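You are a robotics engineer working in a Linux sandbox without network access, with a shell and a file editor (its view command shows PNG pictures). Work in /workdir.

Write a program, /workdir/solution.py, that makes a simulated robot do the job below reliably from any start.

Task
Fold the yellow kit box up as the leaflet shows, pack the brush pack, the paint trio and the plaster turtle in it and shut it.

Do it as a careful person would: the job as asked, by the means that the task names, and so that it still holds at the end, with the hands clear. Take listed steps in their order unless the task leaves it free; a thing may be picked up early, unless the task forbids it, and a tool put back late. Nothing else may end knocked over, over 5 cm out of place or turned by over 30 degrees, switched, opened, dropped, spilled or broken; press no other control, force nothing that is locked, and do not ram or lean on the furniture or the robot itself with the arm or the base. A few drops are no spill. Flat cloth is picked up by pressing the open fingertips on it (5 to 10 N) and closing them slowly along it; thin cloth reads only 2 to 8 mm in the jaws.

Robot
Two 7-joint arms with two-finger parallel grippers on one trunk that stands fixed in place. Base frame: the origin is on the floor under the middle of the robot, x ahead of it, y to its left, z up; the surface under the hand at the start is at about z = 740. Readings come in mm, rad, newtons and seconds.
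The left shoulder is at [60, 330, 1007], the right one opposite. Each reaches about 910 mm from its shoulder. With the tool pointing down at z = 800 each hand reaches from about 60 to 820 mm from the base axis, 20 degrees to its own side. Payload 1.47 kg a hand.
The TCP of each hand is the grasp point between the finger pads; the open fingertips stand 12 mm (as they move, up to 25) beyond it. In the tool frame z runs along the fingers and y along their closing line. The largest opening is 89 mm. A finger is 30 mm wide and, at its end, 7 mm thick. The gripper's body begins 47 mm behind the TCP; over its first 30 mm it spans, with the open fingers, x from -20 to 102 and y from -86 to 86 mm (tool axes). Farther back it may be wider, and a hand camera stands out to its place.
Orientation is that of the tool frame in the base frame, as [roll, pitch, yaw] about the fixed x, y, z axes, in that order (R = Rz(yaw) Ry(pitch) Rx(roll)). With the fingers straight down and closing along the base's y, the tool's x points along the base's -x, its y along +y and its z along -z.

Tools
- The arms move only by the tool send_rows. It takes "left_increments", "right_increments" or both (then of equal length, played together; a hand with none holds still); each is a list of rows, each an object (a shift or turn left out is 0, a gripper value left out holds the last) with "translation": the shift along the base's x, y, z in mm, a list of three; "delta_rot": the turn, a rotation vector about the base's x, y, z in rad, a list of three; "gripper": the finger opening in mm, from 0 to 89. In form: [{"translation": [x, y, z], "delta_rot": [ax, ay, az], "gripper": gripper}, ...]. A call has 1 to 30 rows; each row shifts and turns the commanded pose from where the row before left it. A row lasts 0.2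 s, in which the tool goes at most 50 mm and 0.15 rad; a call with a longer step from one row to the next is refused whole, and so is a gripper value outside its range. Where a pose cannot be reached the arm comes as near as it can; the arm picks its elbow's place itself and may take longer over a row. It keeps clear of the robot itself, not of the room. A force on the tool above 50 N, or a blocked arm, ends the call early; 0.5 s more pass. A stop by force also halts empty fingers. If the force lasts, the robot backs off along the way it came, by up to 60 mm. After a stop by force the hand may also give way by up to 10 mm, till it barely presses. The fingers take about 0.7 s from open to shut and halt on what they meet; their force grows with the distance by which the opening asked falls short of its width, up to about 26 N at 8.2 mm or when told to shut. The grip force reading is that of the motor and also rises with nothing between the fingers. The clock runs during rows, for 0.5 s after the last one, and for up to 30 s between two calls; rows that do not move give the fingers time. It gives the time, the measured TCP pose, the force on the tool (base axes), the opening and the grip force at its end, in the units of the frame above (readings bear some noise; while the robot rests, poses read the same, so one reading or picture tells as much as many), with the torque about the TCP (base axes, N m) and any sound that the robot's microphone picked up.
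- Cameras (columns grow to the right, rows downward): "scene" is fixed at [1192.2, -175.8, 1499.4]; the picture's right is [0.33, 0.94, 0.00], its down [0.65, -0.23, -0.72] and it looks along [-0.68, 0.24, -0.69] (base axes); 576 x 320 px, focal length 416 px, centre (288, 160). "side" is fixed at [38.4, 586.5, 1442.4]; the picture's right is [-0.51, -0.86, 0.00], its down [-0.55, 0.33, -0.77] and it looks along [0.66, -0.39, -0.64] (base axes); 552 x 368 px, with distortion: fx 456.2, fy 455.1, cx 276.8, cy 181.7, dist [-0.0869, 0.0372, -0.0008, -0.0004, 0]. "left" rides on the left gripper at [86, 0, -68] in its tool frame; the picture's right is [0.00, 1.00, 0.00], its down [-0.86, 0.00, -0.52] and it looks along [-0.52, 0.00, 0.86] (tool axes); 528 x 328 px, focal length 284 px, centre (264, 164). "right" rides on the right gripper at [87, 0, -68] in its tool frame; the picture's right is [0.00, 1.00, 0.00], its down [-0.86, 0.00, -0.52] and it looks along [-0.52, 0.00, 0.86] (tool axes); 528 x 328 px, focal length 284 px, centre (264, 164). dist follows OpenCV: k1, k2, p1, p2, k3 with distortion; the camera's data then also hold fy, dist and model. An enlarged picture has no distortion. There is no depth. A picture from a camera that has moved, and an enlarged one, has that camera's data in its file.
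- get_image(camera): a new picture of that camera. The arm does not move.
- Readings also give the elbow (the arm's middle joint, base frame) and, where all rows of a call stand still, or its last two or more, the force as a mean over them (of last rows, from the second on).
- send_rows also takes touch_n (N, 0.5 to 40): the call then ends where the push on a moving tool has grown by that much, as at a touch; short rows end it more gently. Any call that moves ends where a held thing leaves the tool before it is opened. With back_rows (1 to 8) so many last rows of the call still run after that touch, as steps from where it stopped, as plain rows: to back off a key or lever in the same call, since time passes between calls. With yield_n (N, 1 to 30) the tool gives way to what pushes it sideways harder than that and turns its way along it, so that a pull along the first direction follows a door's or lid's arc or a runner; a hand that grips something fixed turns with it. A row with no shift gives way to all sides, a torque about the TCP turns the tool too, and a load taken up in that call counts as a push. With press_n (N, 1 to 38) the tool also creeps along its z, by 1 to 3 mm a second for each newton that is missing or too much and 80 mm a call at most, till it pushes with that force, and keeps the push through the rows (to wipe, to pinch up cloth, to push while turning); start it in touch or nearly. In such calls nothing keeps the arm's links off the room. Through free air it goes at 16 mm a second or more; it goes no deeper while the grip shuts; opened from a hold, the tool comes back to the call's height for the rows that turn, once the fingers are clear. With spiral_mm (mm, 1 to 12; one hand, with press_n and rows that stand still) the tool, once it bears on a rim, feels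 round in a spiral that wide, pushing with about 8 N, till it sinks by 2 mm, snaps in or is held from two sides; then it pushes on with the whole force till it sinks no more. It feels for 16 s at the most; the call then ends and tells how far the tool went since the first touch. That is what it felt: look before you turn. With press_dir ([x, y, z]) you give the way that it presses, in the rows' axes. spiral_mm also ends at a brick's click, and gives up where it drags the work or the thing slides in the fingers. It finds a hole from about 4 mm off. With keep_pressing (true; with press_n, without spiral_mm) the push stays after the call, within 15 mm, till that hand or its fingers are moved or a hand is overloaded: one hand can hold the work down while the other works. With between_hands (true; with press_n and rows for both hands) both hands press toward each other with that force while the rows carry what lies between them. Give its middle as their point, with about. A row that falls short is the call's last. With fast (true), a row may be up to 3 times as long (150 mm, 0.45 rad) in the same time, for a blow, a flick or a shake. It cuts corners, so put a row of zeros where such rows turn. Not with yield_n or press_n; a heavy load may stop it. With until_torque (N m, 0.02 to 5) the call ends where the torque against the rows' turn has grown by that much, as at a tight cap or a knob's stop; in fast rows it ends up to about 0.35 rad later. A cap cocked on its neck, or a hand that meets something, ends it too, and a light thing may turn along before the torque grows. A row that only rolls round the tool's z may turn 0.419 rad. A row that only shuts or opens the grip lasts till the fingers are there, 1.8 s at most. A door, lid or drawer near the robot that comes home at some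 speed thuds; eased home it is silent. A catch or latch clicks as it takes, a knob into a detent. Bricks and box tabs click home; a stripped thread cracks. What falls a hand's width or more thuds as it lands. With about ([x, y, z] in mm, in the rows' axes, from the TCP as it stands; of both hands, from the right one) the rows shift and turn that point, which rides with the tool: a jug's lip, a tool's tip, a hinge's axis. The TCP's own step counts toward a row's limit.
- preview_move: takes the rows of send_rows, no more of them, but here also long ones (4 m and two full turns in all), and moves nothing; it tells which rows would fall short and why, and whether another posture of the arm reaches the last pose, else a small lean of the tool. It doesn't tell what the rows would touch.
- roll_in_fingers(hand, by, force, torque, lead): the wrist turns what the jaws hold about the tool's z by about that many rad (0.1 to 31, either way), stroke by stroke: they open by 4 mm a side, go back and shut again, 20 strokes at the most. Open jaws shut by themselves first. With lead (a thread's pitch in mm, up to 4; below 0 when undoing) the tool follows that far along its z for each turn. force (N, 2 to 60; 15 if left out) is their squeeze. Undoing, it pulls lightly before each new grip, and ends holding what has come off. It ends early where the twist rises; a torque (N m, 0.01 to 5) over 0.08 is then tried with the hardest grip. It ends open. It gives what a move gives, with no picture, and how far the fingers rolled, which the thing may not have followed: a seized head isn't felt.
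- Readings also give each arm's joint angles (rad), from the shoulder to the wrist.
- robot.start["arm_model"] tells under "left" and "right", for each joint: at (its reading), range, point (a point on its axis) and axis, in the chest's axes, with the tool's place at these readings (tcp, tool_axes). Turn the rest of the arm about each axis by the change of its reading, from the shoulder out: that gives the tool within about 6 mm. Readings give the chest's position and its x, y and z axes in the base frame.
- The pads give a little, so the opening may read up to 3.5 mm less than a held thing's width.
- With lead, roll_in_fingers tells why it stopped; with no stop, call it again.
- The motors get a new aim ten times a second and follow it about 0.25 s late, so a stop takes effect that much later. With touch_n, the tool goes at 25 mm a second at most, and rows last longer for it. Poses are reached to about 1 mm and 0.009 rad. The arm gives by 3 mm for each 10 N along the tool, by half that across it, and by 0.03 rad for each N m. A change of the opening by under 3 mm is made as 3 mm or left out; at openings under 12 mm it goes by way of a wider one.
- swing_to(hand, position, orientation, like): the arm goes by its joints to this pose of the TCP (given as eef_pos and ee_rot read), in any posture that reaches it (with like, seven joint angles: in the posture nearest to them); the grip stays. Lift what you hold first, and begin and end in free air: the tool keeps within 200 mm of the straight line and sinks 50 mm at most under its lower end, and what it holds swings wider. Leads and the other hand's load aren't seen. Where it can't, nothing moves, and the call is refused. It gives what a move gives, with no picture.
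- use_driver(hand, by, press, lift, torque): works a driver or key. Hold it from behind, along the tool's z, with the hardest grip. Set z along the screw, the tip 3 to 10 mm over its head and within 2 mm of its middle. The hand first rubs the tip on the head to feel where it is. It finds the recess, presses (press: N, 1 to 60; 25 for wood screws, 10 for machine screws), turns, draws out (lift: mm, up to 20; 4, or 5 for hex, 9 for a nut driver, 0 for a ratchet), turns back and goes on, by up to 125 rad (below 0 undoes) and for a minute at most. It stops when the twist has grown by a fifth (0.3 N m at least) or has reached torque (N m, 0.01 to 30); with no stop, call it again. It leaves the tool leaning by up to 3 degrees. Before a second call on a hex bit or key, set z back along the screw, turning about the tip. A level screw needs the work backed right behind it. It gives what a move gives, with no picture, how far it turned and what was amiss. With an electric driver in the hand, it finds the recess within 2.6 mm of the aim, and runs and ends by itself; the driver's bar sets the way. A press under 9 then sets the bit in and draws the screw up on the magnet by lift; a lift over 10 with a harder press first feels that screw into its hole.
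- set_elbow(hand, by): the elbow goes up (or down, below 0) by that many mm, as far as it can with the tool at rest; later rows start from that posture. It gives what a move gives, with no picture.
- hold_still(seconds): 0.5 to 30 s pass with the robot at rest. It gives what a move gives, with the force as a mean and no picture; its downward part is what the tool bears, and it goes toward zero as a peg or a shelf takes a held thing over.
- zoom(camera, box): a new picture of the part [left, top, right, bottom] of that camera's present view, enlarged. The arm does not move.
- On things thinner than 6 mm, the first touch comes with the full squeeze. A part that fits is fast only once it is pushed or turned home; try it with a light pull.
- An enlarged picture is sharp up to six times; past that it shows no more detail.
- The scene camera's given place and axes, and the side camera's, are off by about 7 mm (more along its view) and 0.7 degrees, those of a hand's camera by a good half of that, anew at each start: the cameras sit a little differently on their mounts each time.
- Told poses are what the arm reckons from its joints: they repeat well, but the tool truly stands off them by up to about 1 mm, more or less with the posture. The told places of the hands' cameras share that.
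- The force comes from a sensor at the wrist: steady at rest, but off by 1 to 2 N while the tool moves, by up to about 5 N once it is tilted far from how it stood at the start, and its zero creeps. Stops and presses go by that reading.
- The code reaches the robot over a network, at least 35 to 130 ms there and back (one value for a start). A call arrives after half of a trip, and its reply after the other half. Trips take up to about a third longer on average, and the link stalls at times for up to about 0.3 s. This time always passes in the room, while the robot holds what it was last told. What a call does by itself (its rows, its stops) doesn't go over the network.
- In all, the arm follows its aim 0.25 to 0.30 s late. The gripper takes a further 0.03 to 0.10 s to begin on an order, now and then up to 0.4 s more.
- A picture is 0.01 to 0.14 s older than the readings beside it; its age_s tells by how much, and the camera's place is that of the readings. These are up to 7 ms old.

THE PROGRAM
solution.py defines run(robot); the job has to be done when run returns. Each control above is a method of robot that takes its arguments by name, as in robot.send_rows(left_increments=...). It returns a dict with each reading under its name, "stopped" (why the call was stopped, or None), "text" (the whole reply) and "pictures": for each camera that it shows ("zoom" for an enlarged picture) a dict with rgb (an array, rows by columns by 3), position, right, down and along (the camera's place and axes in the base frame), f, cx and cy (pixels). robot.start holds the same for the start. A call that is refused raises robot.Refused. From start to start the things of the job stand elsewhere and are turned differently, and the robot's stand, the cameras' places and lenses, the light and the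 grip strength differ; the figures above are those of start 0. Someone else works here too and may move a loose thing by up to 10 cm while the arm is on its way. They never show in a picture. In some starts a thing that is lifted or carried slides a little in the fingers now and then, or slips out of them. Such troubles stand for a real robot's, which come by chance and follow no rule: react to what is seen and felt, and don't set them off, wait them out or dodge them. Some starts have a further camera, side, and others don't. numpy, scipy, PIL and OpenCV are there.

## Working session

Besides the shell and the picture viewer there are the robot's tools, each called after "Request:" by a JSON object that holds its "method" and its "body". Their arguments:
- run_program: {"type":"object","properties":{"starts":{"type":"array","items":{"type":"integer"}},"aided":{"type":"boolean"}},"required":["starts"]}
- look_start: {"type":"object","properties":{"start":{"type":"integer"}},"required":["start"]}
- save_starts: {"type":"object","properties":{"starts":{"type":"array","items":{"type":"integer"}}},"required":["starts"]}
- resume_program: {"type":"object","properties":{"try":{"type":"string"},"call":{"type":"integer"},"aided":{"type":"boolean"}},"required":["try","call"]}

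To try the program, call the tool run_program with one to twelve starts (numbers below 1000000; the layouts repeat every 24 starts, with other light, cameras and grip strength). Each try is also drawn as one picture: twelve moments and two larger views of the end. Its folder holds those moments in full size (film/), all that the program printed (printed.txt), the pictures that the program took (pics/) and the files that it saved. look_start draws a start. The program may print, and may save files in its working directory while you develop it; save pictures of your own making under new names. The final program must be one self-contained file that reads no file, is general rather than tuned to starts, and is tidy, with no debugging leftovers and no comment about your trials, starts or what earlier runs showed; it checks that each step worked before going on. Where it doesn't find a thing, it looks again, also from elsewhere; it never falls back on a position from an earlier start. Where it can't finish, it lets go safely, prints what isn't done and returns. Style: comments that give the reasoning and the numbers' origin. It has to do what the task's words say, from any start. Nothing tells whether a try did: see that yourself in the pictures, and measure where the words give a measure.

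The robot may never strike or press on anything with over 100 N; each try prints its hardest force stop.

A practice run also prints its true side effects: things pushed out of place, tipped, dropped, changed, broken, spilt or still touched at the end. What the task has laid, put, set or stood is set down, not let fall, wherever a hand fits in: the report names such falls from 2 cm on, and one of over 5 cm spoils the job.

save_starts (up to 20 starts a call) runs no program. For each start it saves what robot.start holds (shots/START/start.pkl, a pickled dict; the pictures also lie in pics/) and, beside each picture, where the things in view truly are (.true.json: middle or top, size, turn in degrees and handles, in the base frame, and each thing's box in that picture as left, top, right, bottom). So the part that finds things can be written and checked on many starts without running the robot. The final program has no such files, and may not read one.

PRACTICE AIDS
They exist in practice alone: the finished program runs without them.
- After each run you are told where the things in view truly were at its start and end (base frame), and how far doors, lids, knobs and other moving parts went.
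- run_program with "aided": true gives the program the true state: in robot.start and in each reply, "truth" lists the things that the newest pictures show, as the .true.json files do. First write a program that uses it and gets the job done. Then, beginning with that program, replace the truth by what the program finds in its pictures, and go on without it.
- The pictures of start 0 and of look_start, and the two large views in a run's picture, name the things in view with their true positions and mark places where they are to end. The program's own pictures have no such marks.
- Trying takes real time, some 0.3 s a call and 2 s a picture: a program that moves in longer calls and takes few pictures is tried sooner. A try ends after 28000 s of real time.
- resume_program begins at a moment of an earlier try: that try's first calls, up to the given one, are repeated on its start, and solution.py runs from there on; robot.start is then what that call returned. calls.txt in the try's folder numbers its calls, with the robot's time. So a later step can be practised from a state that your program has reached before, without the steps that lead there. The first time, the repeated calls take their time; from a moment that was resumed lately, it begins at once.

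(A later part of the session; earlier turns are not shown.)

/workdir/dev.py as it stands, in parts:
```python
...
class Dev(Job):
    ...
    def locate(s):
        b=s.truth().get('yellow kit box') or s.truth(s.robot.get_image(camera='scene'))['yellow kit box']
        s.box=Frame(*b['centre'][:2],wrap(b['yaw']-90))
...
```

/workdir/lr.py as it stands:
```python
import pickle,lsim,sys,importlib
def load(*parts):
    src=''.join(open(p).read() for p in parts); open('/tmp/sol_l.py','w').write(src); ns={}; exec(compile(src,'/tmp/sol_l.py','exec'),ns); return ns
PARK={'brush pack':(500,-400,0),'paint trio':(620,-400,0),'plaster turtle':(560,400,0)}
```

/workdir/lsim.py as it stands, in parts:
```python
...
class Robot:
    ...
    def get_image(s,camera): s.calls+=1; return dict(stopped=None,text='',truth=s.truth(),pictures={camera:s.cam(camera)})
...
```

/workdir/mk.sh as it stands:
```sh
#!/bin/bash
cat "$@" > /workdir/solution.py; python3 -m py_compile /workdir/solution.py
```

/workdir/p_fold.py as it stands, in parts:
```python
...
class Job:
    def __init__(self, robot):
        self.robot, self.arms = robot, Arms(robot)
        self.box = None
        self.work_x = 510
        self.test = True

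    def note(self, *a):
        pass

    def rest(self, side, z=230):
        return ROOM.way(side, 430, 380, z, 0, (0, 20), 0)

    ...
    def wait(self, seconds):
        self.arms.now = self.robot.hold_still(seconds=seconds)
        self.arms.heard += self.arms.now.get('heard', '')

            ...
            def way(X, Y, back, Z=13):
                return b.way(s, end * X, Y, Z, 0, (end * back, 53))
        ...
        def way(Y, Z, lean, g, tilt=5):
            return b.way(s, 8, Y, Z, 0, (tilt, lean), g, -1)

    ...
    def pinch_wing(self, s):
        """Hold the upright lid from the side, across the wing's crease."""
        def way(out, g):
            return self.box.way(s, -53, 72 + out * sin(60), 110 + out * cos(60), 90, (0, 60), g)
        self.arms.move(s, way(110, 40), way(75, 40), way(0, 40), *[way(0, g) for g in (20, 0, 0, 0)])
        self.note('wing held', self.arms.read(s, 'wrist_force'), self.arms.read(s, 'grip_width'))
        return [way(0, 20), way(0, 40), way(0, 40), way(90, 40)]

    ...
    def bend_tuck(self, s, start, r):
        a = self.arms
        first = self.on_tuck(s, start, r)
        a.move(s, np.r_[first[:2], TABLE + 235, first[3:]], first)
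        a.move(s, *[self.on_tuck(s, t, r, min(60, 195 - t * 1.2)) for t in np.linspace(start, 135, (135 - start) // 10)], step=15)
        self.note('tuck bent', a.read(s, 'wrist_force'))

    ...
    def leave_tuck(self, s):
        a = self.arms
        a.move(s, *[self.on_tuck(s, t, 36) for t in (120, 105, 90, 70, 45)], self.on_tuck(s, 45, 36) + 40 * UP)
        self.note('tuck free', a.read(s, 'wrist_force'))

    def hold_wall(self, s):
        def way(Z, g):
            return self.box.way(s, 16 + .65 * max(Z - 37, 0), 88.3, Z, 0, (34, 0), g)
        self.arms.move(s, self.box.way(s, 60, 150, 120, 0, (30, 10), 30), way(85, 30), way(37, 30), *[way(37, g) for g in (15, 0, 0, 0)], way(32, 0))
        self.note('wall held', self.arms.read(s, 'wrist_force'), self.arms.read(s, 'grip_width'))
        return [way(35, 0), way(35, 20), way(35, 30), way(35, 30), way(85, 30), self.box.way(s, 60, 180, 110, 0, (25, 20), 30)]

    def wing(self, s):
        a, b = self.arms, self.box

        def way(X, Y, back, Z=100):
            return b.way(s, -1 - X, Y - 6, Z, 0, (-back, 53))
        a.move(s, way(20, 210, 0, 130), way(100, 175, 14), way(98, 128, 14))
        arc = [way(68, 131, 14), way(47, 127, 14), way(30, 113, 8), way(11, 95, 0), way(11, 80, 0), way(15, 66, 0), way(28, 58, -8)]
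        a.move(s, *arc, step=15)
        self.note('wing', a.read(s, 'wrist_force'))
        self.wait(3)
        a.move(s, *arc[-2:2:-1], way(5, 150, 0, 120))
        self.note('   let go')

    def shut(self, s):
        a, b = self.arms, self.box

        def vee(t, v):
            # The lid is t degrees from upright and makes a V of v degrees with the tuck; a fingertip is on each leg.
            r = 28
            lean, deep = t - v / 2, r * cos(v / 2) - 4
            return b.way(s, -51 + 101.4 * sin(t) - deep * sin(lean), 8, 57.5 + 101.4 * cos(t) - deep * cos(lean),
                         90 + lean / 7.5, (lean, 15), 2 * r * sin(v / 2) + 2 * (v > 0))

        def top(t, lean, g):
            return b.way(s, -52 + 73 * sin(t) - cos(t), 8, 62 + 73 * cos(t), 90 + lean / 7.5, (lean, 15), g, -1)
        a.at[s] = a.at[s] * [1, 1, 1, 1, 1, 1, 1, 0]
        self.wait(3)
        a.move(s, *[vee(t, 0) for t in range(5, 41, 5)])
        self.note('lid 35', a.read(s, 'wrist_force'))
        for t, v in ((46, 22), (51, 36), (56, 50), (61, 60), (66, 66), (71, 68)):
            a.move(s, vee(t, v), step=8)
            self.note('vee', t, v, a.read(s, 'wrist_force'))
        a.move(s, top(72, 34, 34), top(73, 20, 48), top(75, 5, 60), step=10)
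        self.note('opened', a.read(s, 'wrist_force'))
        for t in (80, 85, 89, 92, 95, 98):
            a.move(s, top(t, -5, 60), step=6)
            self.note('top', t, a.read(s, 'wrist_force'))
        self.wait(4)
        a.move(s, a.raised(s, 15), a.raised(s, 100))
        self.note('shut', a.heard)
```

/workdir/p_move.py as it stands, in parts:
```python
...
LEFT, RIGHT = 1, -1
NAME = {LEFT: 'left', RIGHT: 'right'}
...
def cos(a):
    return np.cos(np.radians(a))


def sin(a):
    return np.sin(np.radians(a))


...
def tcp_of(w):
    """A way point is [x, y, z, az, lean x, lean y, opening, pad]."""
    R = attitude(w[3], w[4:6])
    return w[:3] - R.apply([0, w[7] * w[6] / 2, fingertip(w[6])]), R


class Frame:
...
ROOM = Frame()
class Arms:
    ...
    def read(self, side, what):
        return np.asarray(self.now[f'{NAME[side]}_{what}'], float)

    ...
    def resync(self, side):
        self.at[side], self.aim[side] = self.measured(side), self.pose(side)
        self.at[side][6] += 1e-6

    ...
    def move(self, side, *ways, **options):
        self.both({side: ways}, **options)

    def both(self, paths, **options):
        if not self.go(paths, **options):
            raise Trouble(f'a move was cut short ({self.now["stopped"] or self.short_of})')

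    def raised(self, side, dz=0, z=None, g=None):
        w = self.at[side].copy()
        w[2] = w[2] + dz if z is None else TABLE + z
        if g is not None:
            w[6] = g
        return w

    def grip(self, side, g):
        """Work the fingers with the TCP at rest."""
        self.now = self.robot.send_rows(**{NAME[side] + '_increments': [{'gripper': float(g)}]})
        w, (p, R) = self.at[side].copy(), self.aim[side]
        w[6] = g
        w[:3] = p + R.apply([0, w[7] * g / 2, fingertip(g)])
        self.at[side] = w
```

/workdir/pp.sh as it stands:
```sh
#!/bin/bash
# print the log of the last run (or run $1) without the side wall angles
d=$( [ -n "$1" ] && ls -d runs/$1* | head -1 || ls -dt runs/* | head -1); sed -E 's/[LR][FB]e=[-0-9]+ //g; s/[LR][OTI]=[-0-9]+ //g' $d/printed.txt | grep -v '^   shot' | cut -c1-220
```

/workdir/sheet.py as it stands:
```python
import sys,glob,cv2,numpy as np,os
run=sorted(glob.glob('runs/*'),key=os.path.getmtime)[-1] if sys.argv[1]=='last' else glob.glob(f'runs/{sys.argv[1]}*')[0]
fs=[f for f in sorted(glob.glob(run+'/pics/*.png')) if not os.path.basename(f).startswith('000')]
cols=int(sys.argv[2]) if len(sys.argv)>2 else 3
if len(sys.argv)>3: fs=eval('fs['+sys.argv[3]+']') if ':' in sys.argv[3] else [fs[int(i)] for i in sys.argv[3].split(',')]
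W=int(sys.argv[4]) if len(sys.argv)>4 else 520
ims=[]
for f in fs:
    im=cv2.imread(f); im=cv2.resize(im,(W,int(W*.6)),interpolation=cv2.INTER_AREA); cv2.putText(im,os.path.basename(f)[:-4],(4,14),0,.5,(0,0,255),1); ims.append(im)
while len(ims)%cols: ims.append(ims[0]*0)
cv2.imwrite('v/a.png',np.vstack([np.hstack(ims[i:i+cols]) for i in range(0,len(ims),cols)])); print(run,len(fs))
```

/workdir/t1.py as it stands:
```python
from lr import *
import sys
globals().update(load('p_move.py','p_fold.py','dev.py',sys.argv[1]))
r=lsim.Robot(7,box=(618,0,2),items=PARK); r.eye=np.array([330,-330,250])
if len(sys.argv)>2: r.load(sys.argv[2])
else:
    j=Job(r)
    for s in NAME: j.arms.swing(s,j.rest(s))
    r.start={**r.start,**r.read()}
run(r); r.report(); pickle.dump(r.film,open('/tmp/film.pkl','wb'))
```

Request:
{"method": "resume_program", "body": {"try": "048_start17", "call": 202, "aided": true}}

```text
start 17: the program ran to its end; ended at 438 s after 28 calls; force stops 0; side effects: none; picture: runs/049_start17/film.png
truly, at the start (base frame, mm): yellow kit box middle [646.0, -32.0, 741.0], turned 113.0 degrees; brush pack middle [734.0, -356.0, 748.0], turned -97.0 degrees; yellow kit box inside top [643.0, -33.0, 742.0], turned 113.0 degrees; paint trio middle [621.0, -321.0, 749.0], turned 135.0 degrees; plaster turtle middle [585.0, 272.0, 749.0], turned 16.0 degrees; yellow kit box right inner wall middle [577.0, 133.0, 741.0], turned to 0.0 degrees (shut 90.0, open 0.0); yellow kit box left lid wing middle [539.0, -189.0, 741.0], turned to 0.0 degrees (shut 90.0, open 0.0); yellow kit box tuck flap middle [430.0, -123.0, 741.0], turned to -0.0 degrees (shut 90.0, open 0.0); yellow kit box right back ear middle [531.0, 40.0, 741.0],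 turned to 0.0 degrees (shut 90.0, open 0.0); yellow kit box right lid wing middle [459.0, 1.0, 741.0], turned to 0.0 degrees (shut 90.0, open 0.0); yellow kit box right wall top middle [588.0, 106.0, 741.0], turned to 0.0 degrees (shut 90.0, open 0.0); yellow kit box lid middle [500.0, -94.0, 741.0], turned to -0.0 degrees (shut 90.0, open 0.0); yellow kit box right outer wall middle [600.0, 78.0, 741.0], turned to -0.0 degrees (shut 90.0, open 0.0); yellow kit box left back ear middle [618.0, -164.0, 741.0], turned to 0.0 degrees (shut 90.0, open 0.0); yellow kit box back wall middle [573.0, -63.0, 741.0], turned to -0.0 degrees (shut 90.0, open 0.0); yellow kit box right front ear middle [675.0, 101.0, 741.0], turned to -0.0 degrees (shut 90.0, open 0.0)
truly, at the end (base frame, mm): yellow kit box middle [494.0, 8.0, 741.0], turned 96.0 degrees; brush pack middle [734.0, -356.0, 748.0], turned -97.0 degrees; paint trio middle [621.0, -321.0, 749.0], turned 135.0 degrees; plaster turtle middle [585.0, 272.0, 749.0], turned 16.0 degrees; yellow kit box left wall top middle [502.0, -80.0, 797.0], turned to 95.6 degrees (shut 90.0, open 0.0); yellow kit box right wall top middle [485.0, 96.0, 797.0], turned to 88.7 degrees (shut 90.0, open 0.0); yellow kit box left lid wing middle [507.0, -72.0, 802.0], turned to 93.7 degrees (shut 90.0, open 0.0); yellow kit box right lid wing middle [491.0, 90.0, 802.0], turned to 93.2 degrees (shut 90.0, open 0.0); yellow kit box left outer wall middle [503.0, -82.0, 769.0], turned to 89.6 degrees (shut 90.0, open 0.0); yellow kit box right outer wall middle [485.0, 99.0, 769.0], turned to 89.5 degrees (shut 90.0, open 0.0); yellow kit box lid middle [489.0, 8.0, 820.0], turned to 62.4 degrees (shut 90.0, open 0.0); yellow kit box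 tuck flap middle [539.0, 13.0, 818.0], turned to 104.5 degrees (shut 90.0, open 0.0); yellow kit box back wall middle [443.0, 3.0, 769.0], turned to 91.2 degrees (shut 90.0, open 0.0); yellow kit box front wall middle [546.0, 13.0, 769.0], turned to 89.3 degrees (shut 90.0, open 0.0); leaflet middle [910.0, -77.0, 873.0], turned -92.0 degrees
truly, parts that move: yellow kit box right inner wall turns from 90 (shut) to 0 (open) degrees: 0 at the start, 0 to 92.2 on the way, 91.4 at the end; yellow kit box left lid wing turns from 90 (shut) to 0 (open) degrees: 0 at the start, -1.1 to 164.4 on the way, 93.7 at the end; yellow kit box tuck flap turns from 90 (shut) to 0 (open) degrees: -0 at the start, -0 to 172 on the way, 104.5 at the end; yellow kit box right back ear turns from 90 (shut) to 0 (open) degrees: 0 at the start, 0 to 90 on the way, 89.5 at the end; yellow kit box right lid wing turns from 90 (shut) to 0 (open) degrees: 0 at the start, -0.3 to 163.7 on the way, 93.2 at the end; yellow kit box right wall top turns from 90 (shut) to 0 (open) degrees: 0 at the start, 0 to 88.9 on the way, 88.7 at the end; yellow kit box lid turns from 90 (shut) to 0 (open) degrees: -0 at the start, -3.2 to 91.5 on the way, 62.4 at the end; yellow kit box right outer wall turns from 90 (shut) to 0 (open) degrees: -0 at the start, -0 to 90.4 on the way, 89.5 at the end
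399 tuck bent [ 0.2 -0.2  2.1] | RBe=90 F=90 B=90 LT=96 RO=90 RT=89 RI=92 Lid=2 LW=94 RW=93 Tk=134 box=494,9,2,5,2
400 clamped [-0.1  0.7 10.8] 4.8 | RBe=90 F=90 B=90 LT=96 RO=90 RT=89 RI=92 Lid=3 LW=94 RW=93 Tk=172 box=491,10,0,7,0
406 lid 35 [-0.4  0.6  1.5] | RBe=90 F=90 B=91 LT=96 RO=90 RT=89 RI=92 Lid=42 LW=94 RW=93 Tk=172 box=486,9,0,6,0
407 vee 46 22 [-0.4 -0.8  0.9] | RBe=90 F=90 B=91 LT=96 RO=90 RT=89 RI=92 Lid=47 LW=94 RW=93 Tk=147 box=486,9,0,6,0
408 vee 51 36 [ 0.2 -0.8  1.6] | RBe=90 F=90 B=91 LT=96 RO=90 RT=89 RI=92 Lid=51 LW=94 RW=93 Tk=130 box=486,8,0,6,0
409 vee 56 50 [-0.1 -0.4  1.4] | LFe=90 F=90 B=91 LT=96 RO=90 RT=89 RI=92 Lid=56 LW=94 RW=93 Tk=115 box=487,8,0,6,0
410 vee 61 60 [-0.3 -0.5  1. ] | LFe=90 F=90 B=91 LT=96 RO=90 RT=89 RI=92 Lid=60 LW=94 RW=93 Tk=106 box=488,8,0,6,0
412 vee 66 66 [-0.3  0.   1.2] | LFe=90 F=90 B=91 LT=96 RO=90 RT=89 RI=92 Lid=64 LW=94 RW=93 Tk=105 box=489,8,0,6,0
413 vee 71 68 [ 0.2 -0.2  1. ] | LFe=90 F=90 B=91 LT=96 RO=90 RT=89 RI=92 Lid=69 LW=94 RW=93 Tk=104 box=490,8,0,6,0
414 opened [-0.2 -0.1  1.1] | LFe=90 F=90 B=91 LT=96 RO=90 RT=89 RI=92 Lid=72 LW=94 RW=93 Tk=102 box=493,8,0,6,0
415 top 80 [ 0.1 -0.2  1.1] | LFe=90 F=90 B=91 LT=96 RO=90 RT=89 RI=91 Lid=78 LW=94 RW=93 Tk=102 box=494,8,0,6,0
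416 top 85 [ 0.4 -0.1  1.1] | LFe=90 F=90 B=91 LT=96 RO=90 RT=89 RI=91 Lid=83 LW=94 RW=93 Tk=102 box=494,8,0,5,0
417 top 89 [-0.2 -0.1  2.1] | LFe=90 F=89 B=91 LT=96 RO=90 RT=89 RI=91 Lid=88 LW=94 RW=93 Tk=101 box=494,8,0,6,0
418 top 92 [ 0.1 -0.5  1.1] | LFe=90 F=89 B=91 LT=96 RO=90 RT=89 RI=91 Lid=91 LW=94 RW=93 Tk=101 box=494,8,0,6,0
419 top 95 [-1.2  0.6  4.7] | LFe=90 F=89 B=91 LT=96 RO=90 RT=89 RI=91 Lid=92 LW=94 RW=93 Tk=101 box=494,8,0,6,0
420 top 98 [-2.8  1.7  9.5] | LFe=90 F=89 B=91 LT=96 RO=90 RT=89 RI=91 Lid=92 LW=94 RW=93 Tk=101 box=494,8,0,6,0
425 shut  | LFe=90 F=89 B=91 LT=96 RO=90 RT=89 RI=91 Lid=62 LW=94 RW=93 Tk=104 box=494,8,0,6,0
434 shut | LFe=90 RBe=90 LO=90 LT=96 LI=84 RO=90 RT=89 RI=91 Lid=62 LW=94 RW=93 box=494,8,0,6,0
   shot LFe=90 RBe=90 LO=90 LT=96 LI=84 RO=90 RT=89 RI=91 Lid=62 LW=94 RW=93 box=494,8,0,6,0
```

```bash
cd /workdir; ./pp.sh | head -8; python3 sheet.py last 2 -3: 700
```

```text
399 tuck bent [ 0.2 -0.2  2.1] | F=90 B=90 Lid=2 LW=94 RW=93 Tk=134 box=494,9,2,5,2
400 clamped [-0.1  0.7 10.8] 4.8 | F=90 B=90 Lid=3 LW=94 RW=93 Tk=172 box=491,10,0,7,0
406 lid 35 [-0.4  0.6  1.5] | F=90 B=91 Lid=42 LW=94 RW=93 Tk=172 box=486,9,0,6,0
407 vee 46 22 [-0.4 -0.8  0.9] | F=90 B=91 Lid=47 LW=94 RW=93 Tk=147 box=486,9,0,6,0
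408 vee 51 36 [ 0.2 -0.8  1.6] | F=90 B=91 Lid=51 LW=94 RW=93 Tk=130 box=486,8,0,6,0
409 vee 56 50 [-0.1 -0.4  1.4] | F=90 B=91 Lid=56 LW=94 RW=93 Tk=115 box=487,8,0,6,0
410 vee 61 60 [-0.3 -0.5  1. ] | F=90 B=91 Lid=60 LW=94 RW=93 Tk=106 box=488,8,0,6,0
412 vee 66 66 [-0.3  0.   1.2] | F=90 B=91 Lid=64 LW=94 RW=93 Tk=105 box=489,8,0,6,0
runs/049_start17 3
```

View /workdir/v/a.png

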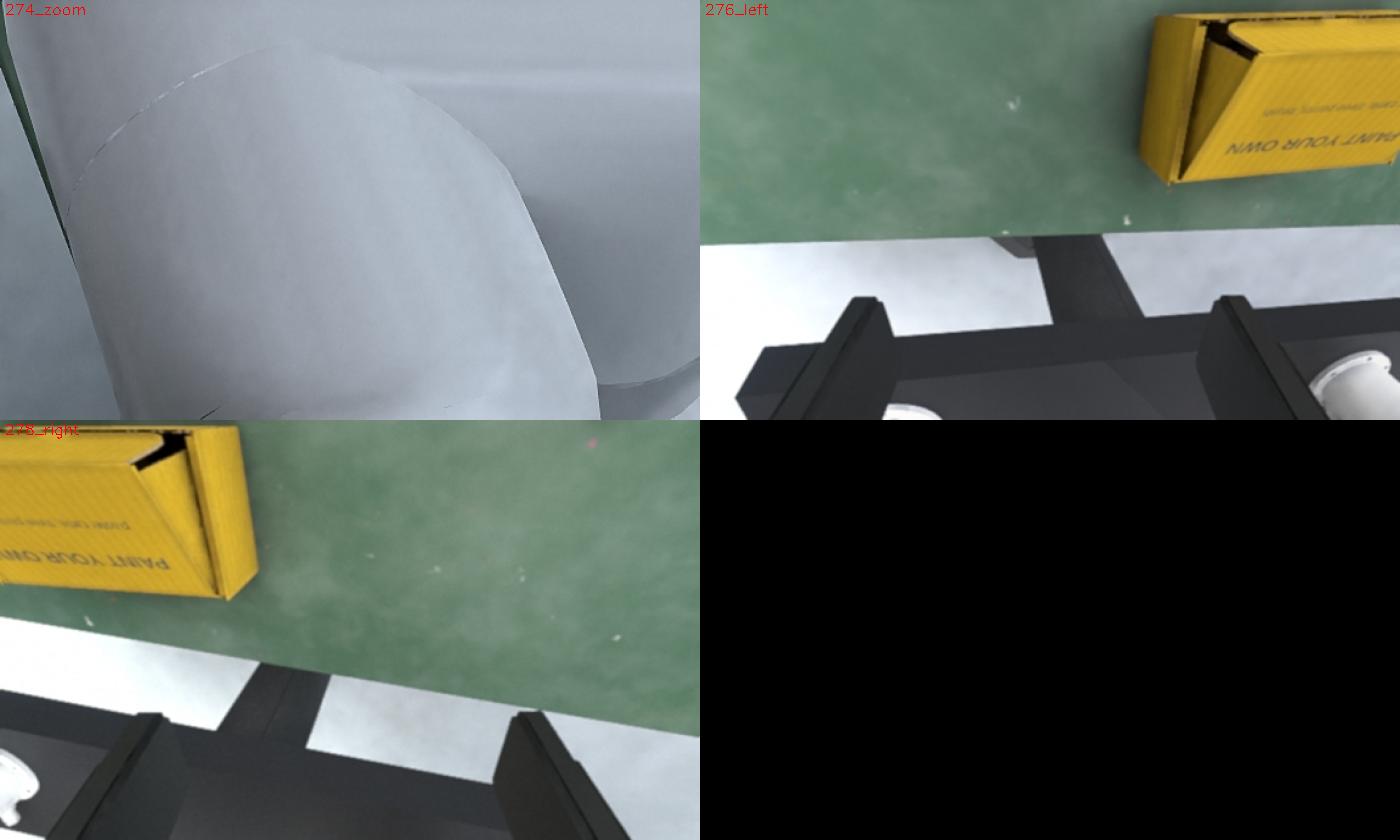

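```bash
cd /workdir
python3 - <<'E'
s=open('p_fold.py').read()
s=s.replace("return self.box.way(s, 16 + .65 * max(Z - 37, 0), 88.3, Z, 0, (34, 0), g)","return self.box.way(s, 24 + .85 * max(Z - 39, 0), 88.3, Z, 0, (41, 0), g)")
s=s.replace("self.box.way(s, 60, 150, 120, 0, (30, 10), 30), way(85, 30), way(37, 30), *[way(37, g) for g in (15, 0, 0, 0)], way(32, 0))","self.box.way(s, 60, 150, 120, 0, (30, 15), 30), way(80, 30), way(39, 30), *[way(39, g) for g in (15, 0, 0, 0)], way(35, 0))")
s=s.replace("return [way(35, 0), way(35, 20), way(35, 30), way(35, 30), way(85, 30), self.box.way(s, 60, 180, 110, 0, (25, 20), 30)]","return [way(38, 0), way(38, 20), way(38, 30), way(38, 30), way(78, 30), self.box.way(s, 60, 180, 100, 0, (30, 20), 30)]")
i=s.index("    def shut(self")
s=s[:i]+'''    def shut(self, s, release):
        a, b = self.arms, self.box

        def vee(t, bend):
            # The lid is t degrees from upright, the tuck bent by `bend`; a fingertip is on each, 28 mm from their crease.
            v = 180 - bend
            lean, deep = t - v / 2, 28 * cos(v / 2) - 4
            return b.way(s, -52 + 101.4 * sin(t) - deep * sin(lean), 22, 57.5 + 101.4 * cos(t) - deep * cos(lean),
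                         90 + lean / 7.5, (lean, 15), 56 * sin(v / 2) + 2)

        def top(t, lean, g):
            return b.way(s, -52 + 73 * sin(t) - cos(t), 22, 62 + 73 * cos(t), 90 + lean / 7.5, (lean, 15), g, -1)
        first = vee(0, 60)
        first[3:6] = vee(0, 120)[3:6]
        first = b.way(s, -60, 22, 185, 86, (-30, 15), 60)
        a.move(s, b.way(s, -70, 150, 215, 60, (-10, 25), 60), b.way(s, -75, 22, 215, 86, (-30, 15), 60))

        def front(t, g):
            return b.way(s, -52 + 28 * sin(t) - cos(t), 22, 159.4 + 28 * cos(t) + 3, 86, (-30, 15), g, 1)
        a.move(s, front(40, 60), front(60, 56), front(80, 48), front(95, 41), front(110, 36), step=10)
        self.note('tuck bent', a.read(s, 'wrist_force'))
        a.at[s] = a.at[s] * [1, 1, 1, 1, 1, 1, 1, 0]
        for t in range(0, 49, 8):
            a.move(s, vee(t, 122), step=10)
            self.note('vee', t, a.read(s, 'wrist_force'))
        a.move(-s, *release)
        for t in (54, 60, 66, 71):
            a.move(s, vee(t, 122), step=8)
            self.note('vee', t, a.read(s, 'wrist_force'))
        a.move(s, top(72, 38, 32), top(73, 22, 48), top(75, 5, 60), step=10)
        self.note('opened', a.read(s, 'wrist_force'))
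        for t in (80, 85, 89, 92, 95, 98, 101):
            a.move(s, top(t, -5, 60), step=6)
            self.note('top', t, a.read(s, 'wrist_force'))
        self.wait(4)
        a.move(s, a.raised(s, 15), a.raised(s, 100))
        self.note('shut', a.heard)
'''
open('p_fold.py','w').write(s)
E
cat > e17.py <<'E'
def main(j,a):
    loc=hasattr(type(j.robot),'snap')
    j.locate()
    if loc: j.robot.eye=np.array([330,-300,100]); j.robot.at=[0,0,100]; j.robot.f=550
    for s in NAME: a.at[s][3]=0; a.resync(s)
    back=j.pinch_wing(LEFT)
    j.bend_tuck(RIGHT,-15,36); j.wait(3); j.leave_tuck(RIGHT)
    a.both({LEFT:back+[j.box.way(LEFT,-20,220,160,30,(0,50))],RIGHT:[a.at[RIGHT]]*3+[j.box.way(RIGHT,40,150,220,40,(10,15),30)]})
    j.locate(); back=j.hold_wall(RIGHT); j.wing(LEFT); a.move(RIGHT,*back)
    j.locate(); back=j.hold_wall(LEFT); j.wing(RIGHT)
    if loc: j.locate()
    j.shut(RIGHT,back); a.move(RIGHT,j.rest(RIGHT)); j.wait(5); j.note('shut')
E
cat > e18.py <<'E'
def main(j,a):
    j.locate()
    for s in NAME: a.at[s][3]=0; a.resync(s)
    a.move(LEFT,a.raised(LEFT,3),a.raised(LEFT,3,g=30),a.raised(LEFT,3,g=30),j.box.way(LEFT,45,88.3,82,0,(34,0),30))
    j.locate(); back=j.hold_wall(LEFT)
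    j.shut(RIGHT,back); a.move(RIGHT,j.rest(RIGHT)); j.wait(5); j.note('shut')
    for s in NAME:
        a.move(s,j.box.way(s,20,150,200,0,(0,10),89)); j.robot.get_image(camera=NAME[s]); a.move(s,j.rest(s))
E
time python3 t1.py e17.py /tmp/s_up.pkl | sed -E 's/[LR][FB]e=[-0-9]+ //g; s/[LR][OTI]=[-0-9]+ //g' | cut -c1-300; ./mk.sh p_move.py p_fold.py dev.py e18.py
```

```text
14 wing held [-0.4  0.7  0.4] 1.6544445543203485 | F=90 B=90 box=505,-0,-0,0,0.0
20 tuck bent [0.5 0.1 2.4] | F=90 B=90 Tk=134 box=504,-1,-0,-0,0.1
25 tuck free [0.  0.1 0. ] | F=90 B=90 Tk=81 box=504,-0,0,-0,0.1
ERR ['main:578', 'hold_wall:484', 'move:149', 'both:153'] Trouble("a move was cut short (['right hand out of reach: row 8 short 22 0.01 q=[0.3 1.3 0.3 0.5 0.  2.1 0.5] p=[579. -89. 839.]'])")
t=31 calls=7 pics=0 maxF=4 minarm=(np.float64(62.18923036984208), 'fing', 'fing', 3) hits= {}
real	0m6.020s
user	0m5.992s
sys	0m0.111s
```

```bash
cd /workdir; cat > t4.py <<'E'
from lr import *
import numpy as np
globals().update(load('p_move.py'))
st=pickle.load(open('shots/7/start.pkl','rb')); arm=lsim.Arm(st['arm_model']['left'],np.array(st['chest position']))
def maxx(y,Z,az,lean,g=30):
    q=np.array([0,-.2,0,1.9,0,1.3,0.]); last=None
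    for x in range(400,900,5):
        p,R=tcp_of(ROOM.way(LEFT,x,y,Z,az,lean,g))
        for k in range(3): q,ep,er=arm.ik(p,R.as_matrix(),q)
        if ep>1 or er>.01: return last
        last=x
for y,Z,az,lean in((88,72,0,(41,0)),(88,72,0,(38,15)),(88,72,0,(34,0)),(88,35,0,(41,0)),(88,22,0,(37,0)),(22,70,95,(40,15)),(22,70,95,(40,25)),(22,70,95,(33,15)),(0,150,90,(0,0)),(0,225,90,(0,0)),(330,5,0,(0,0)),(330,5,0,(-15,0)),(330,5,0,(-30,0)),(330,100,0,(-15,0))): print(y,Z,az,lean,maxx(y,Z,az,lean))
E
python3 t4.py
```

```text
88 72 0 (41, 0) 545
88 72 0 (38, 15) 580
88 72 0 (34, 0) 575
88 35 0 (41, 0) 545
88 22 0 (37, 0) 565
22 70 95 (40, 15) 555
22 70 95 (40, 25) 575
22 70 95 (33, 15) 585
0 150 90 (0, 0) 685
0 225 90 (0, 0) 655
330 5 0 (0, 0) 785
330 5 0 (-15, 0) 850
330 5 0 (-30, 0) None
330 100 0 (-15, 0) 845
```

```bash
cd /workdir; python3 - <<'E'
s=open('p_fold.py').read()
i=s.index("    def hold_wall"); k=s.index("    def wing(")
s=s[:i]+'''    def hold_wall(self, s):
        def way(Z, g):
            return self.box.way(s, 24, 88.3, Z, 0, (38, 0), g)
        a = self.arms
        a.move(s, self.box.way(s, 45, 150, 110, 0, (30, 15), 30), self.box.way(s, 35, 88.3, 78, 0, (34, 0), 30), way(39, 30), *[way(39, g) for g in (15, 0, 0, 0)])
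        self.box = Frame(self.near_x, self.box.xy[1], 0)
        a.move(s, way(39, 0), way(35, 0), step=15)
        self.note('wall held', a.read(s, 'wrist_force'), a.read(s, 'grip_width'))
        return [way(38, 0), way(38, 20), way(38, 30), way(38, 30), self.box.way(s, 42, 88.3, 56, 0, (38, 0), 30),
                self.box.way(s, 58, 90, 74, 0, (34, 12), 30), self.box.way(s, 60, 180, 100, 0, (30, 20), 30)]

'''+s[k:]
s=s.replace("        self.work_x = 510\n","        self.work_x = 510\n        self.near_x = 485\n")
s=s.replace("for t in range(0, 49, 8):","for t in range(0, 46, 9):").replace("for t in (54, 60, 66, 71):","for t in (52, 59, 65, 71):")
open('p_fold.py','w').write(s)
E
time python3 t1.py e17.py /tmp/s_up.pkl | sed -E 's/[LR][FB]e=[-0-9]+ //g; s/[LR][OTI]=[-0-9]+ //g' | cut -c1-300; ./mk.sh p_move.py p_fold.py dev.py e18.py
```

```text
14 wing held [-0.4  0.7  0.4] 1.6544445543203485 | F=90 B=90 box=505,-0,-0,0,0.0
20 tuck bent [0.5 0.1 2.4] | F=90 B=90 Tk=134 box=504,-1,-0,-0,0.1
25 tuck free [0.  0.1 0. ] | F=90 B=90 Tk=81 box=504,-0,0,-0,0.1
33 wall held [-3.1 -1.5 11.6] 6.187427677521633 | F=84 B=87 Tk=79 box=487,1,0,-0,0.1
38 wing [1.  1.1 0.4] | F=83 B=84 Lid=-5 RW=146 Tk=79 box=487,1,0,0,0.2
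43    let go | F=83 B=84 RW=87 Tk=79 box=487,1,0,-0,0.1
49 wall held [-2.1 -0.4 12. ] 6.283714468613807 | F=84 B=85 RW=87 Tk=79 box=486,0,0,0,0.1
55 wing [ 1.5 -1.  -0.4] | F=83 B=83 Lid=-5 LW=145 RW=87 Tk=79 box=486,-0,0,-0,0.2
60    let go | F=83 B=84 LW=87 RW=87 Tk=79 box=487,-0,0,0,0.1
65 tuck bent [0.5 1.2 1.3] | F=83 B=88 Lid=2 LW=86 RW=86 Tk=107 box=487,-1,0,0,0.1
66 vee 0 [0.2 1.4 1.7] | F=83 B=90 Lid=2 LW=86 RW=86 Tk=120 box=487,-1,0,0,0.1
67 vee 9 [0.  1.9 2.5] | F=83 B=92 Lid=6 LW=86 RW=86 Tk=120 box=487,-1,0,0,0.1
68 vee 18 [-1.1  3.4  1.1] | F=83 B=92 Lid=15 LW=86 RW=86 Tk=122 box=488,-1,0,0,0.1
69 vee 27 [-0.5 -1.4  0.7] | F=83 B=92 Lid=24 LW=86 RW=86 Tk=122 box=488,-1,0,0,0.1
69 vee 36 [-0.3  1.8  1.8] | F=83 B=92 Lid=33 LW=86 RW=87 Tk=123 box=487,-1,0,0,0.1
70 vee 45 [0.8 1.6 2. ] | F=83 B=92 Lid=42 LW=87 RW=88 Tk=122 box=487,-1,0,0,0.1
74 vee 52 [ 0.2 -0.4  1.6] | F=83 B=92 Lid=49 LW=88 RW=88 Tk=122 box=488,-1,0,-1,0.1
75 vee 59 [ 0.3 -0.3  1.4] | F=83 B=92 Lid=56 LW=90 RW=90 Tk=122 box=487,-1,-0,-1,0.1
76 vee 65 [ 0.4 -0.1  1.5] | F=83 B=92 Lid=62 LW=91 RW=91 Tk=122 box=487,-1,-0,-1,0.1
76 vee 71 [ 0.3 -0.1  1.4] | F=83 B=92 Lid=68 LW=92 RW=92 Tk=122 box=487,-1,-0,-1,0.1
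78 opened [-0.7 -0.2  1.3] | F=83 B=92 Lid=72 LW=93 RW=93 Tk=98 box=489,-1,0,2,0.1
79 top 80 [-0.3 -0.2  1.1] | F=83 B=92 Lid=77 LW=94 RW=94 Tk=96 box=490,-1,0,2,0.1
80 top 85 [-0.2 -0.2  1.4] | F=83 B=92 Lid=83 LW=95 RW=95 Tk=94 box=490,-1,-0,2,0.1
81 top 89 [ 0.3 -0.4  1.4] | F=83 B=92 Lid=87 LW=95 RW=95 Tk=91 box=490,-1,-0,2,0.1
82 top 92 [ 0.1 -0.4  1.6] | F=83 B=92 Lid=91 LW=96 RW=96 Tk=88 box=490,-1,-0,2,0.1
82 top 95 [-1.1 -2.4  9.8] | F=83 B=92 Lid=91 LW=96 RW=96 Tk=88 box=490,-1,-0,2,0.0
83 top 98 [-1.1 -2.8 16.4] | F=83 B=92 Lid=91 LW=96 RW=96 Tk=88 box=491,-1,-0,2,0.1
84 top 101 [-0.4 -0.5 24.8] | F=83 B=92 Lid=91 LW=95 RW=95 Tk=88 box=491,1,-0,3,0.1
89 shut  | F=83 B=91 Lid=78 LW=93 RW=93 Tk=95 box=489,-1,0,6,0.1
97 shut | F=83 B=91 Lid=78 LW=93 RW=93 Tk=96 box=489,-1,-0,6,0.1
t=97 calls=44 pics=0 maxF=33 minarm=(np.float64(62.18923036984208), 'fing', 'fing', 3) hits= {}
real	0m28.239s
user	0m28.374s
sys	0m0.064s
```

```bash
cd /workdir; python3 - <<'E'
s=open('p_fold.py').read()
s=s.replace("return self.box.way(s, 24, 88.3, Z, 0, (38, 0), g)","return self.box.way(s, 15, 88.3, Z, 0, (34, 0), g)")
s=s.replace("self.box.way(s, 35, 88.3, 78, 0, (34, 0), 30), way(39, 30)","self.box.way(s, 38, 88.3, 78, 0, (34, 0), 30), way(39, 30)")
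s=s.replace("self.box.way(s, 42, 88.3, 56, 0, (38, 0), 30),","self.box.way(s, 36, 88.3, 66, 0, (34, 0), 30),")
s=s.replace("self.box.way(s, 58, 90, 74, 0, (34, 12), 30)","self.box.way(s, 56, 90, 74, 0, (34, 12), 30)")
s=s.replace("for t in range(0, 46, 9):","for t in range(0, 34, 11):").replace("for t in (52, 59, 65, 71):","for t in (40, 46, 52, 59, 65, 71):")
s=s.replace("(80, 85, 89, 92, 95, 98, 101)","(80, 85, 89, 92, 95, 98)")
open('p_fold.py','w').write(s)
E
cat > e18.py <<'E'
def main(j,a):
    j.locate()
    for s in NAME: a.at[s][3]=0; a.resync(s)
    b=j.box; s=LEFT
    back=[b.way(s,15,88.3,Z,0,(34,0),g) for Z,g in((36,0),(36,20),(37,30),(38,30))]+[b.way(s, 36, 88.3, 66, 0, (34, 0), 30),b.way(s, 56, 90, 74, 0, (34, 12), 30),b.way(s, 60, 180, 100, 0, (30, 20), 30)]
    a.at[LEFT][6]=0
    j.shut(RIGHT,back); a.move(RIGHT,j.rest(RIGHT)); j.wait(5); j.note('shut')
    for s in NAME:
        a.move(s,j.box.way(s,20,150,200,0,(0,10),89)); j.robot.get_image(camera=NAME[s]); a.move(s,j.rest(s))
E
./mk.sh p_move.py p_fold.py dev.py e18.py; time python3 t1.py e17.py /tmp/s_up.pkl | sed -E 's/[LR][FB]e=[-0-9]+ //g; s/[LR][OTI]=[-0-9]+ //g' | cut -c1-300 | tail -22
```

```text
60    let go | F=89 B=89 LW=88 RW=87 Tk=71 box=495,-1,2,-0,1.8
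65 tuck bent [ 0.1 -0.2 -0.2] | F=89 B=90 Lid=4 LW=87 RW=86 Tk=108 box=504,-1,5,-0,6.0
66 vee 0 [-0.2  0.2  0.1] | F=88 B=89 Lid=5 LW=87 RW=86 Tk=119 box=504,-1,5,-0,5.4
67 vee 11 [-2.1  1.6  1.1] | F=89 B=92 Lid=9 LW=87 RW=86 Tk=123 box=503,-1,3,0,3.6
68 vee 22 [-1.3 -1.3  0.3] | F=90 B=92 Lid=16 LW=87 RW=86 Tk=126 box=502,-1,1,0,0.8
70 vee 33 [-5.6  1.5  3.1] | F=90 B=92 Lid=22 LW=87 RW=85 Tk=133 box=505,-2,0,1,0.1
73 vee 40 [ 0.5 -0.2  3.5] | F=90 B=92 Lid=28 LW=87 RW=85 Tk=134 box=507,-2,0,2,0.1
74 vee 46 [ 0.7 -0.1  3. ] | F=90 B=92 Lid=35 LW=87 RW=85 Tk=135 box=506,-2,0,2,0.1
75 vee 52 [ 1.  -0.3  3.1] | F=90 B=92 Lid=42 LW=87 RW=87 Tk=135 box=506,-2,0,2,0.1
76 vee 59 [ 1.3 -0.2  3.3] | F=90 B=92 Lid=51 LW=89 RW=88 Tk=135 box=505,-2,0,2,0.1
77 vee 65 [1.2 0.2 2.9] | F=90 B=92 Lid=58 LW=90 RW=90 Tk=135 box=504,-2,0,2,0.1
77 vee 71 [1.  0.2 2.6] | F=90 B=92 Lid=65 LW=92 RW=91 Tk=134 box=503,-2,0,2,0.1
79 opened [-0.8 -0.1  1.4] | F=83 B=92 Lid=70 LW=93 RW=92 Tk=98 box=504,-3,0,3,0.1
80 top 80 [-0.4 -0.2  1.2] | F=83 B=92 Lid=76 LW=94 RW=94 Tk=97 box=504,-3,0,3,0.1
81 top 85 [-0.1 -0.1  1.6] | F=83 B=92 Lid=82 LW=95 RW=94 Tk=94 box=504,-3,-0,4,0.1
82 top 89 [ 0.3 -0.4  1.6] | F=83 B=92 Lid=87 LW=95 RW=95 Tk=91 box=504,-3,0,4,0.1
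83 top 92 [ 0.2 -0.4  1.9] | F=83 B=92 Lid=91 LW=96 RW=96 Tk=88 box=504,-3,0,4,0.1
83 top 95 [-1.2 -2.7 11.1] | F=83 B=92 Lid=91 LW=96 RW=96 Tk=88 box=504,-3,-0,4,0.1
84 top 98 [-0.8 -3.3 18.5] | F=83 B=92 Lid=91 LW=96 RW=96 Tk=88 box=505,-3,0,4,0.1
89 shut  | F=83 B=91 Lid=71 LW=92 RW=92 Tk=98 box=505,-3,0,5,0.1
97 shut | F=83 B=91 Lid=70 LW=92 RW=92 Tk=98 box=505,-3,-0,5,0.1
t=97 calls=43 pics=0 maxF=20 minarm=(np.float64(59.31958383737005), 'body', 'fing', 26) hits= {('left body', 'right lid wing'): np.float64(7.8)}
real	0m22.421s
user	0m22.508s
sys	0m0.092s
```

Request:
{"method": "resume_program", "body": {"try": "048_start17", "call": 199, "aided": true}}

```text
start 17: the program ran to its end; ended at 438 s after 30 calls; force stops 0; side effects: none; picture: runs/050_start17/film.png
truly, at the start (base frame, mm): yellow kit box middle [646.0, -32.0, 741.0], turned 113.0 degrees; brush pack middle [734.0, -356.0, 748.0], turned -97.0 degrees; yellow kit box inside top [643.0, -33.0, 742.0], turned 113.0 degrees; paint trio middle [621.0, -321.0, 749.0], turned 135.0 degrees; plaster turtle middle [585.0, 272.0, 749.0], turned 16.0 degrees; yellow kit box right inner wall middle [577.0, 133.0, 741.0], turned to 0.0 degrees (shut 90.0, open 0.0); yellow kit box left lid wing middle [539.0, -189.0, 741.0], turned to 0.0 degrees (shut 90.0, open 0.0); yellow kit box tuck flap middle [430.0, -123.0, 741.0], turned to -0.0 degrees (shut 90.0, open 0.0); yellow kit box right back ear middle [531.0, 40.0, 741.0], turned to 0.0 degrees (shut 90.0, open 0.0); yellow kit box right lid wing middle [459.0, 1.0, 741.0], turned to 0.0 degrees (shut 90.0, open 0.0); yellow kit box right wall top middle [588.0, 106.0, 741.0], turned to 0.0 degrees (shut 90.0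, open 0.0); yellow kit box lid middle [500.0, -94.0, 741.0], turned to -0.0 degrees (shut 90.0, open 0.0); yellow kit box right outer wall middle [600.0, 78.0, 741.0], turned to -0.0 degrees (shut 90.0, open 0.0); yellow kit box left back ear middle [618.0, -164.0, 741.0], turned to 0.0 degrees (shut 90.0, open 0.0); yellow kit box back wall middle [573.0, -63.0, 741.0], turned to -0.0 degrees (shut 90.0, open 0.0); yellow kit box right front ear middle [675.0, 101.0, 741.0], turned to -0.0 degrees (shut 90.0, open 0.0)
truly, at the end (base frame, mm): yellow kit box middle [496.0, 8.0, 741.0], turned 95.0 degrees; brush pack middle [734.0, -356.0, 748.0], turned -97.0 degrees; paint trio middle [621.0, -321.0, 749.0], turned 135.0 degrees; plaster turtle middle [585.0, 272.0, 749.0], turned 16.0 degrees; yellow kit box right wall top middle [488.0, 96.0, 797.0], turned to 88.8 degrees (shut 90.0, open 0.0); yellow kit box right outer wall middle [488.0, 98.0, 769.0], turned to 89.6 degrees (shut 90.0, open 0.0); yellow kit box right lid wing middle [489.0, 89.0, 774.0], turned to 93.2 degrees (shut 90.0, open 0.0); yellow kit box left wall top middle [504.0, -81.0, 797.0], turned to 95.5 degrees (shut 90.0, open 0.0); yellow kit box left outer wall middle [504.0, -83.0, 769.0], turned to 89.6 degrees (shut 90.0, open 0.0); yellow kit box left inner wall middle [504.0, -78.0, 769.0], turned to 84.3 degrees (shut 90.0, open 0.0); yellow kit box left lid wing middle [504.0, -73.0, 774.0], turned to 93.6 degrees (shut 90.0, open 0.0); yellow kit box lid middle [496.0, 8.0, 795.0], turned to 91.0 degrees (shut 90.0, open 0.0); yellow kit box back wall middle [445.0, 3.0, 769.0], turned to 91.4 degrees (shut 90.0, open 0.0)
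truly, parts that move: yellow kit box right inner wall turns from 90 (shut) to 0 (open) degrees: 0 at the start, 0 to 92.2 on the way, 91.4 at the end; yellow kit box left lid wing turns from 90 (shut) to 0 (open) degrees: 0 at the start, -1.1 to 164.4 on the way, 93.6 at the end; yellow kit box tuck flap turns from 90 (shut) to 0 (open) degrees: -0 at the start, -0 to 137.3 on the way, 88.6 at the end; yellow kit box right back ear turns from 90 (shut) to 0 (open) degrees: 0 at the start, 0 to 90 on the way, 89.5 at the end; yellow kit box right lid wing turns from 90 (shut) to 0 (open) degrees: 0 at the start, -0.3 to 163.7 on the way, 93.2 at the end; yellow kit box right wall top turns from 90 (shut) to 0 (open) degrees: 0 at the start, 0 to 88.9 on the way, 88.8 at the end; yellow kit box lid turns from 90 (shut) to 0 (open) degrees: -0 at the start, -3.2 to 91.1 on the way, 91 at the end; yellow kit box right outer wall turns from 90 (shut) to 0 (open) degrees: -0 at the start, -0 to 90.4 on the way, 89.6 at the end
392 tuck bent [ 0.1 -0.8  1.1] | RBe=90 F=90 B=90 LT=96 RO=90 RT=89 RI=92 LW=94 RW=93 Tk=105 box=494,9,0,5,0
393 vee 0 [ 0.5 -0.5  2.3] | RBe=90 F=90 B=90 LT=96 RO=90 RT=89 RI=92 LW=94 RW=93 Tk=117 box=495,9,0,5,0
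394 vee 11 [ 0.1 -2.3  1.7] | RBe=90 F=90 B=91 LT=96 RO=90 RT=89 RI=92 Lid=9 LW=94 RW=93 Tk=118 box=495,9,0,5,0
396 vee 22 [-0.3 -1.   1. ] | RBe=90 F=90 B=91 LT=96 RO=90 RT=89 RI=92 Lid=18 LW=94 RW=93 Tk=120 box=495,9,0,5,0
398 vee 33 [-0.1 -0.6  1.6] | RBe=90 F=90 B=91 LT=96 RO=90 RT=89 RI=92 Lid=29 LW=94 RW=93 Tk=120 box=495,9,0,5,0
402 vee 40 [ 1.  -1.4  2.2] | LFe=90 F=89 B=91 LO=90 LT=96 LI=84 RT=89 Lid=36 LW=94 RW=93 Tk=122 box=497,9,0,4,0
403 vee 46 [1.  0.9 1.8] | LFe=90 F=89 B=91 LO=90 LT=96 LI=84 RT=89 Lid=42 LW=94 RW=93 Tk=122 box=497,10,0,4,0
404 vee 52 [ 0.6 -0.1  1.6] | LFe=90 F=89 B=91 LO=90 LT=96 LI=84 RT=89 Lid=48 LW=94 RW=93 Tk=122 box=496,10,0,4,0
405 vee 59 [0.5 0.9 1.4] | LFe=90 F=89 B=91 LO=90 LT=96 LI=84 RT=89 Lid=55 LW=94 RW=93 Tk=122 box=496,10,0,4,0
406 vee 65 [ 0.3 -0.1  0.7] | LFe=90 F=89 B=91 LO=90 LT=96 LI=84 RT=89 Lid=62 LW=94 RW=93 Tk=120 box=495,10,0,4,0
407 vee 71 [1.1 0.3 0.3] | LFe=90 F=89 B=91 LO=90 LT=96 LI=84 RT=89 Lid=67 LW=94 RW=93 Tk=119 box=494,10,0,4,0
409 opened [ 0.6 -0.7  0.8] | LFe=90 F=89 B=91 LO=90 LT=96 LI=84 RT=89 Lid=72 LW=94 RW=93 Tk=102 box=495,8,0,5,0
410 top 80 [0.2 0.1 0.6] | LFe=90 F=89 B=91 LO=90 LT=96 LI=84 RT=89 Lid=78 LW=94 RW=93 Tk=100 box=496,8,0,5,0
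411 top 85 [0.1 0.3 1.3] | LFe=90 F=89 B=91 LO=90 LT=96 LI=84 RT=89 Lid=83 LW=94 RW=93 Tk=96 box=496,8,0,5,0
412 top 89 [0.8 0.4 1.9] | LFe=90 F=89 B=91 LO=90 LT=96 LI=84 RT=89 Lid=87 LW=94 RW=93 Tk=92 box=496,8,0,5,0
413 top 92 [0.4 0.  1.5] | LFe=90 F=89 B=91 LO=90 LT=96 LI=84 RT=89 Lid=90 LW=94 RW=93 Tk=89 box=496,8,0,5,0
414 top 95 [-0.6 -1.5  5.8] | LFe=90 F=89 B=91 LO=90 LT=96 LI=84 RT=89 Lid=91 LW=94 RW=93 Tk=88 box=496,8,0,5,0
415 top 98 [-3.  -2.4 10.5] | LFe=90 F=89 B=91 LO=90 LT=96 LI=84 RT=89 Lid=91 LW=94 RW=93 Tk=89 box=496,8,0,5,0
420 shut  | LFe=90 F=89 LT=96 LI=84 RO=90 RT=89 RI=91 Lid=91 LW=94 RW=93 Tk=89 box=496,8,0,5,0
429 shut | RBe=90 F=89 B=91 LT=96 RO=90 RT=89 RI=91 Lid=91 LW=94 RW=93 Tk=89 box=496,8,0,5,0
```

```bash
cd /workdir; ./pp.sh | head -6; python3 sheet.py last 2 -2: 700
```

```text
392 tuck bent [ 0.1 -0.8  1.1] | F=90 B=90 LW=94 RW=93 Tk=105 box=494,9,0,5,0
393 vee 0 [ 0.5 -0.5  2.3] | F=90 B=90 LW=94 RW=93 Tk=117 box=495,9,0,5,0
394 vee 11 [ 0.1 -2.3  1.7] | F=90 B=91 Lid=9 LW=94 RW=93 Tk=118 box=495,9,0,5,0
396 vee 22 [-0.3 -1.   1. ] | F=90 B=91 Lid=18 LW=94 RW=93 Tk=120 box=495,9,0,5,0
398 vee 33 [-0.1 -0.6  1.6] | F=90 B=91 Lid=29 LW=94 RW=93 Tk=120 box=495,9,0,5,0
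402 vee 40 [ 1.  -1.4  2.2] | F=89 B=91 Lid=36 LW=94 RW=93 Tk=122 box=497,9,0,4,0
runs/050_start17 2
```

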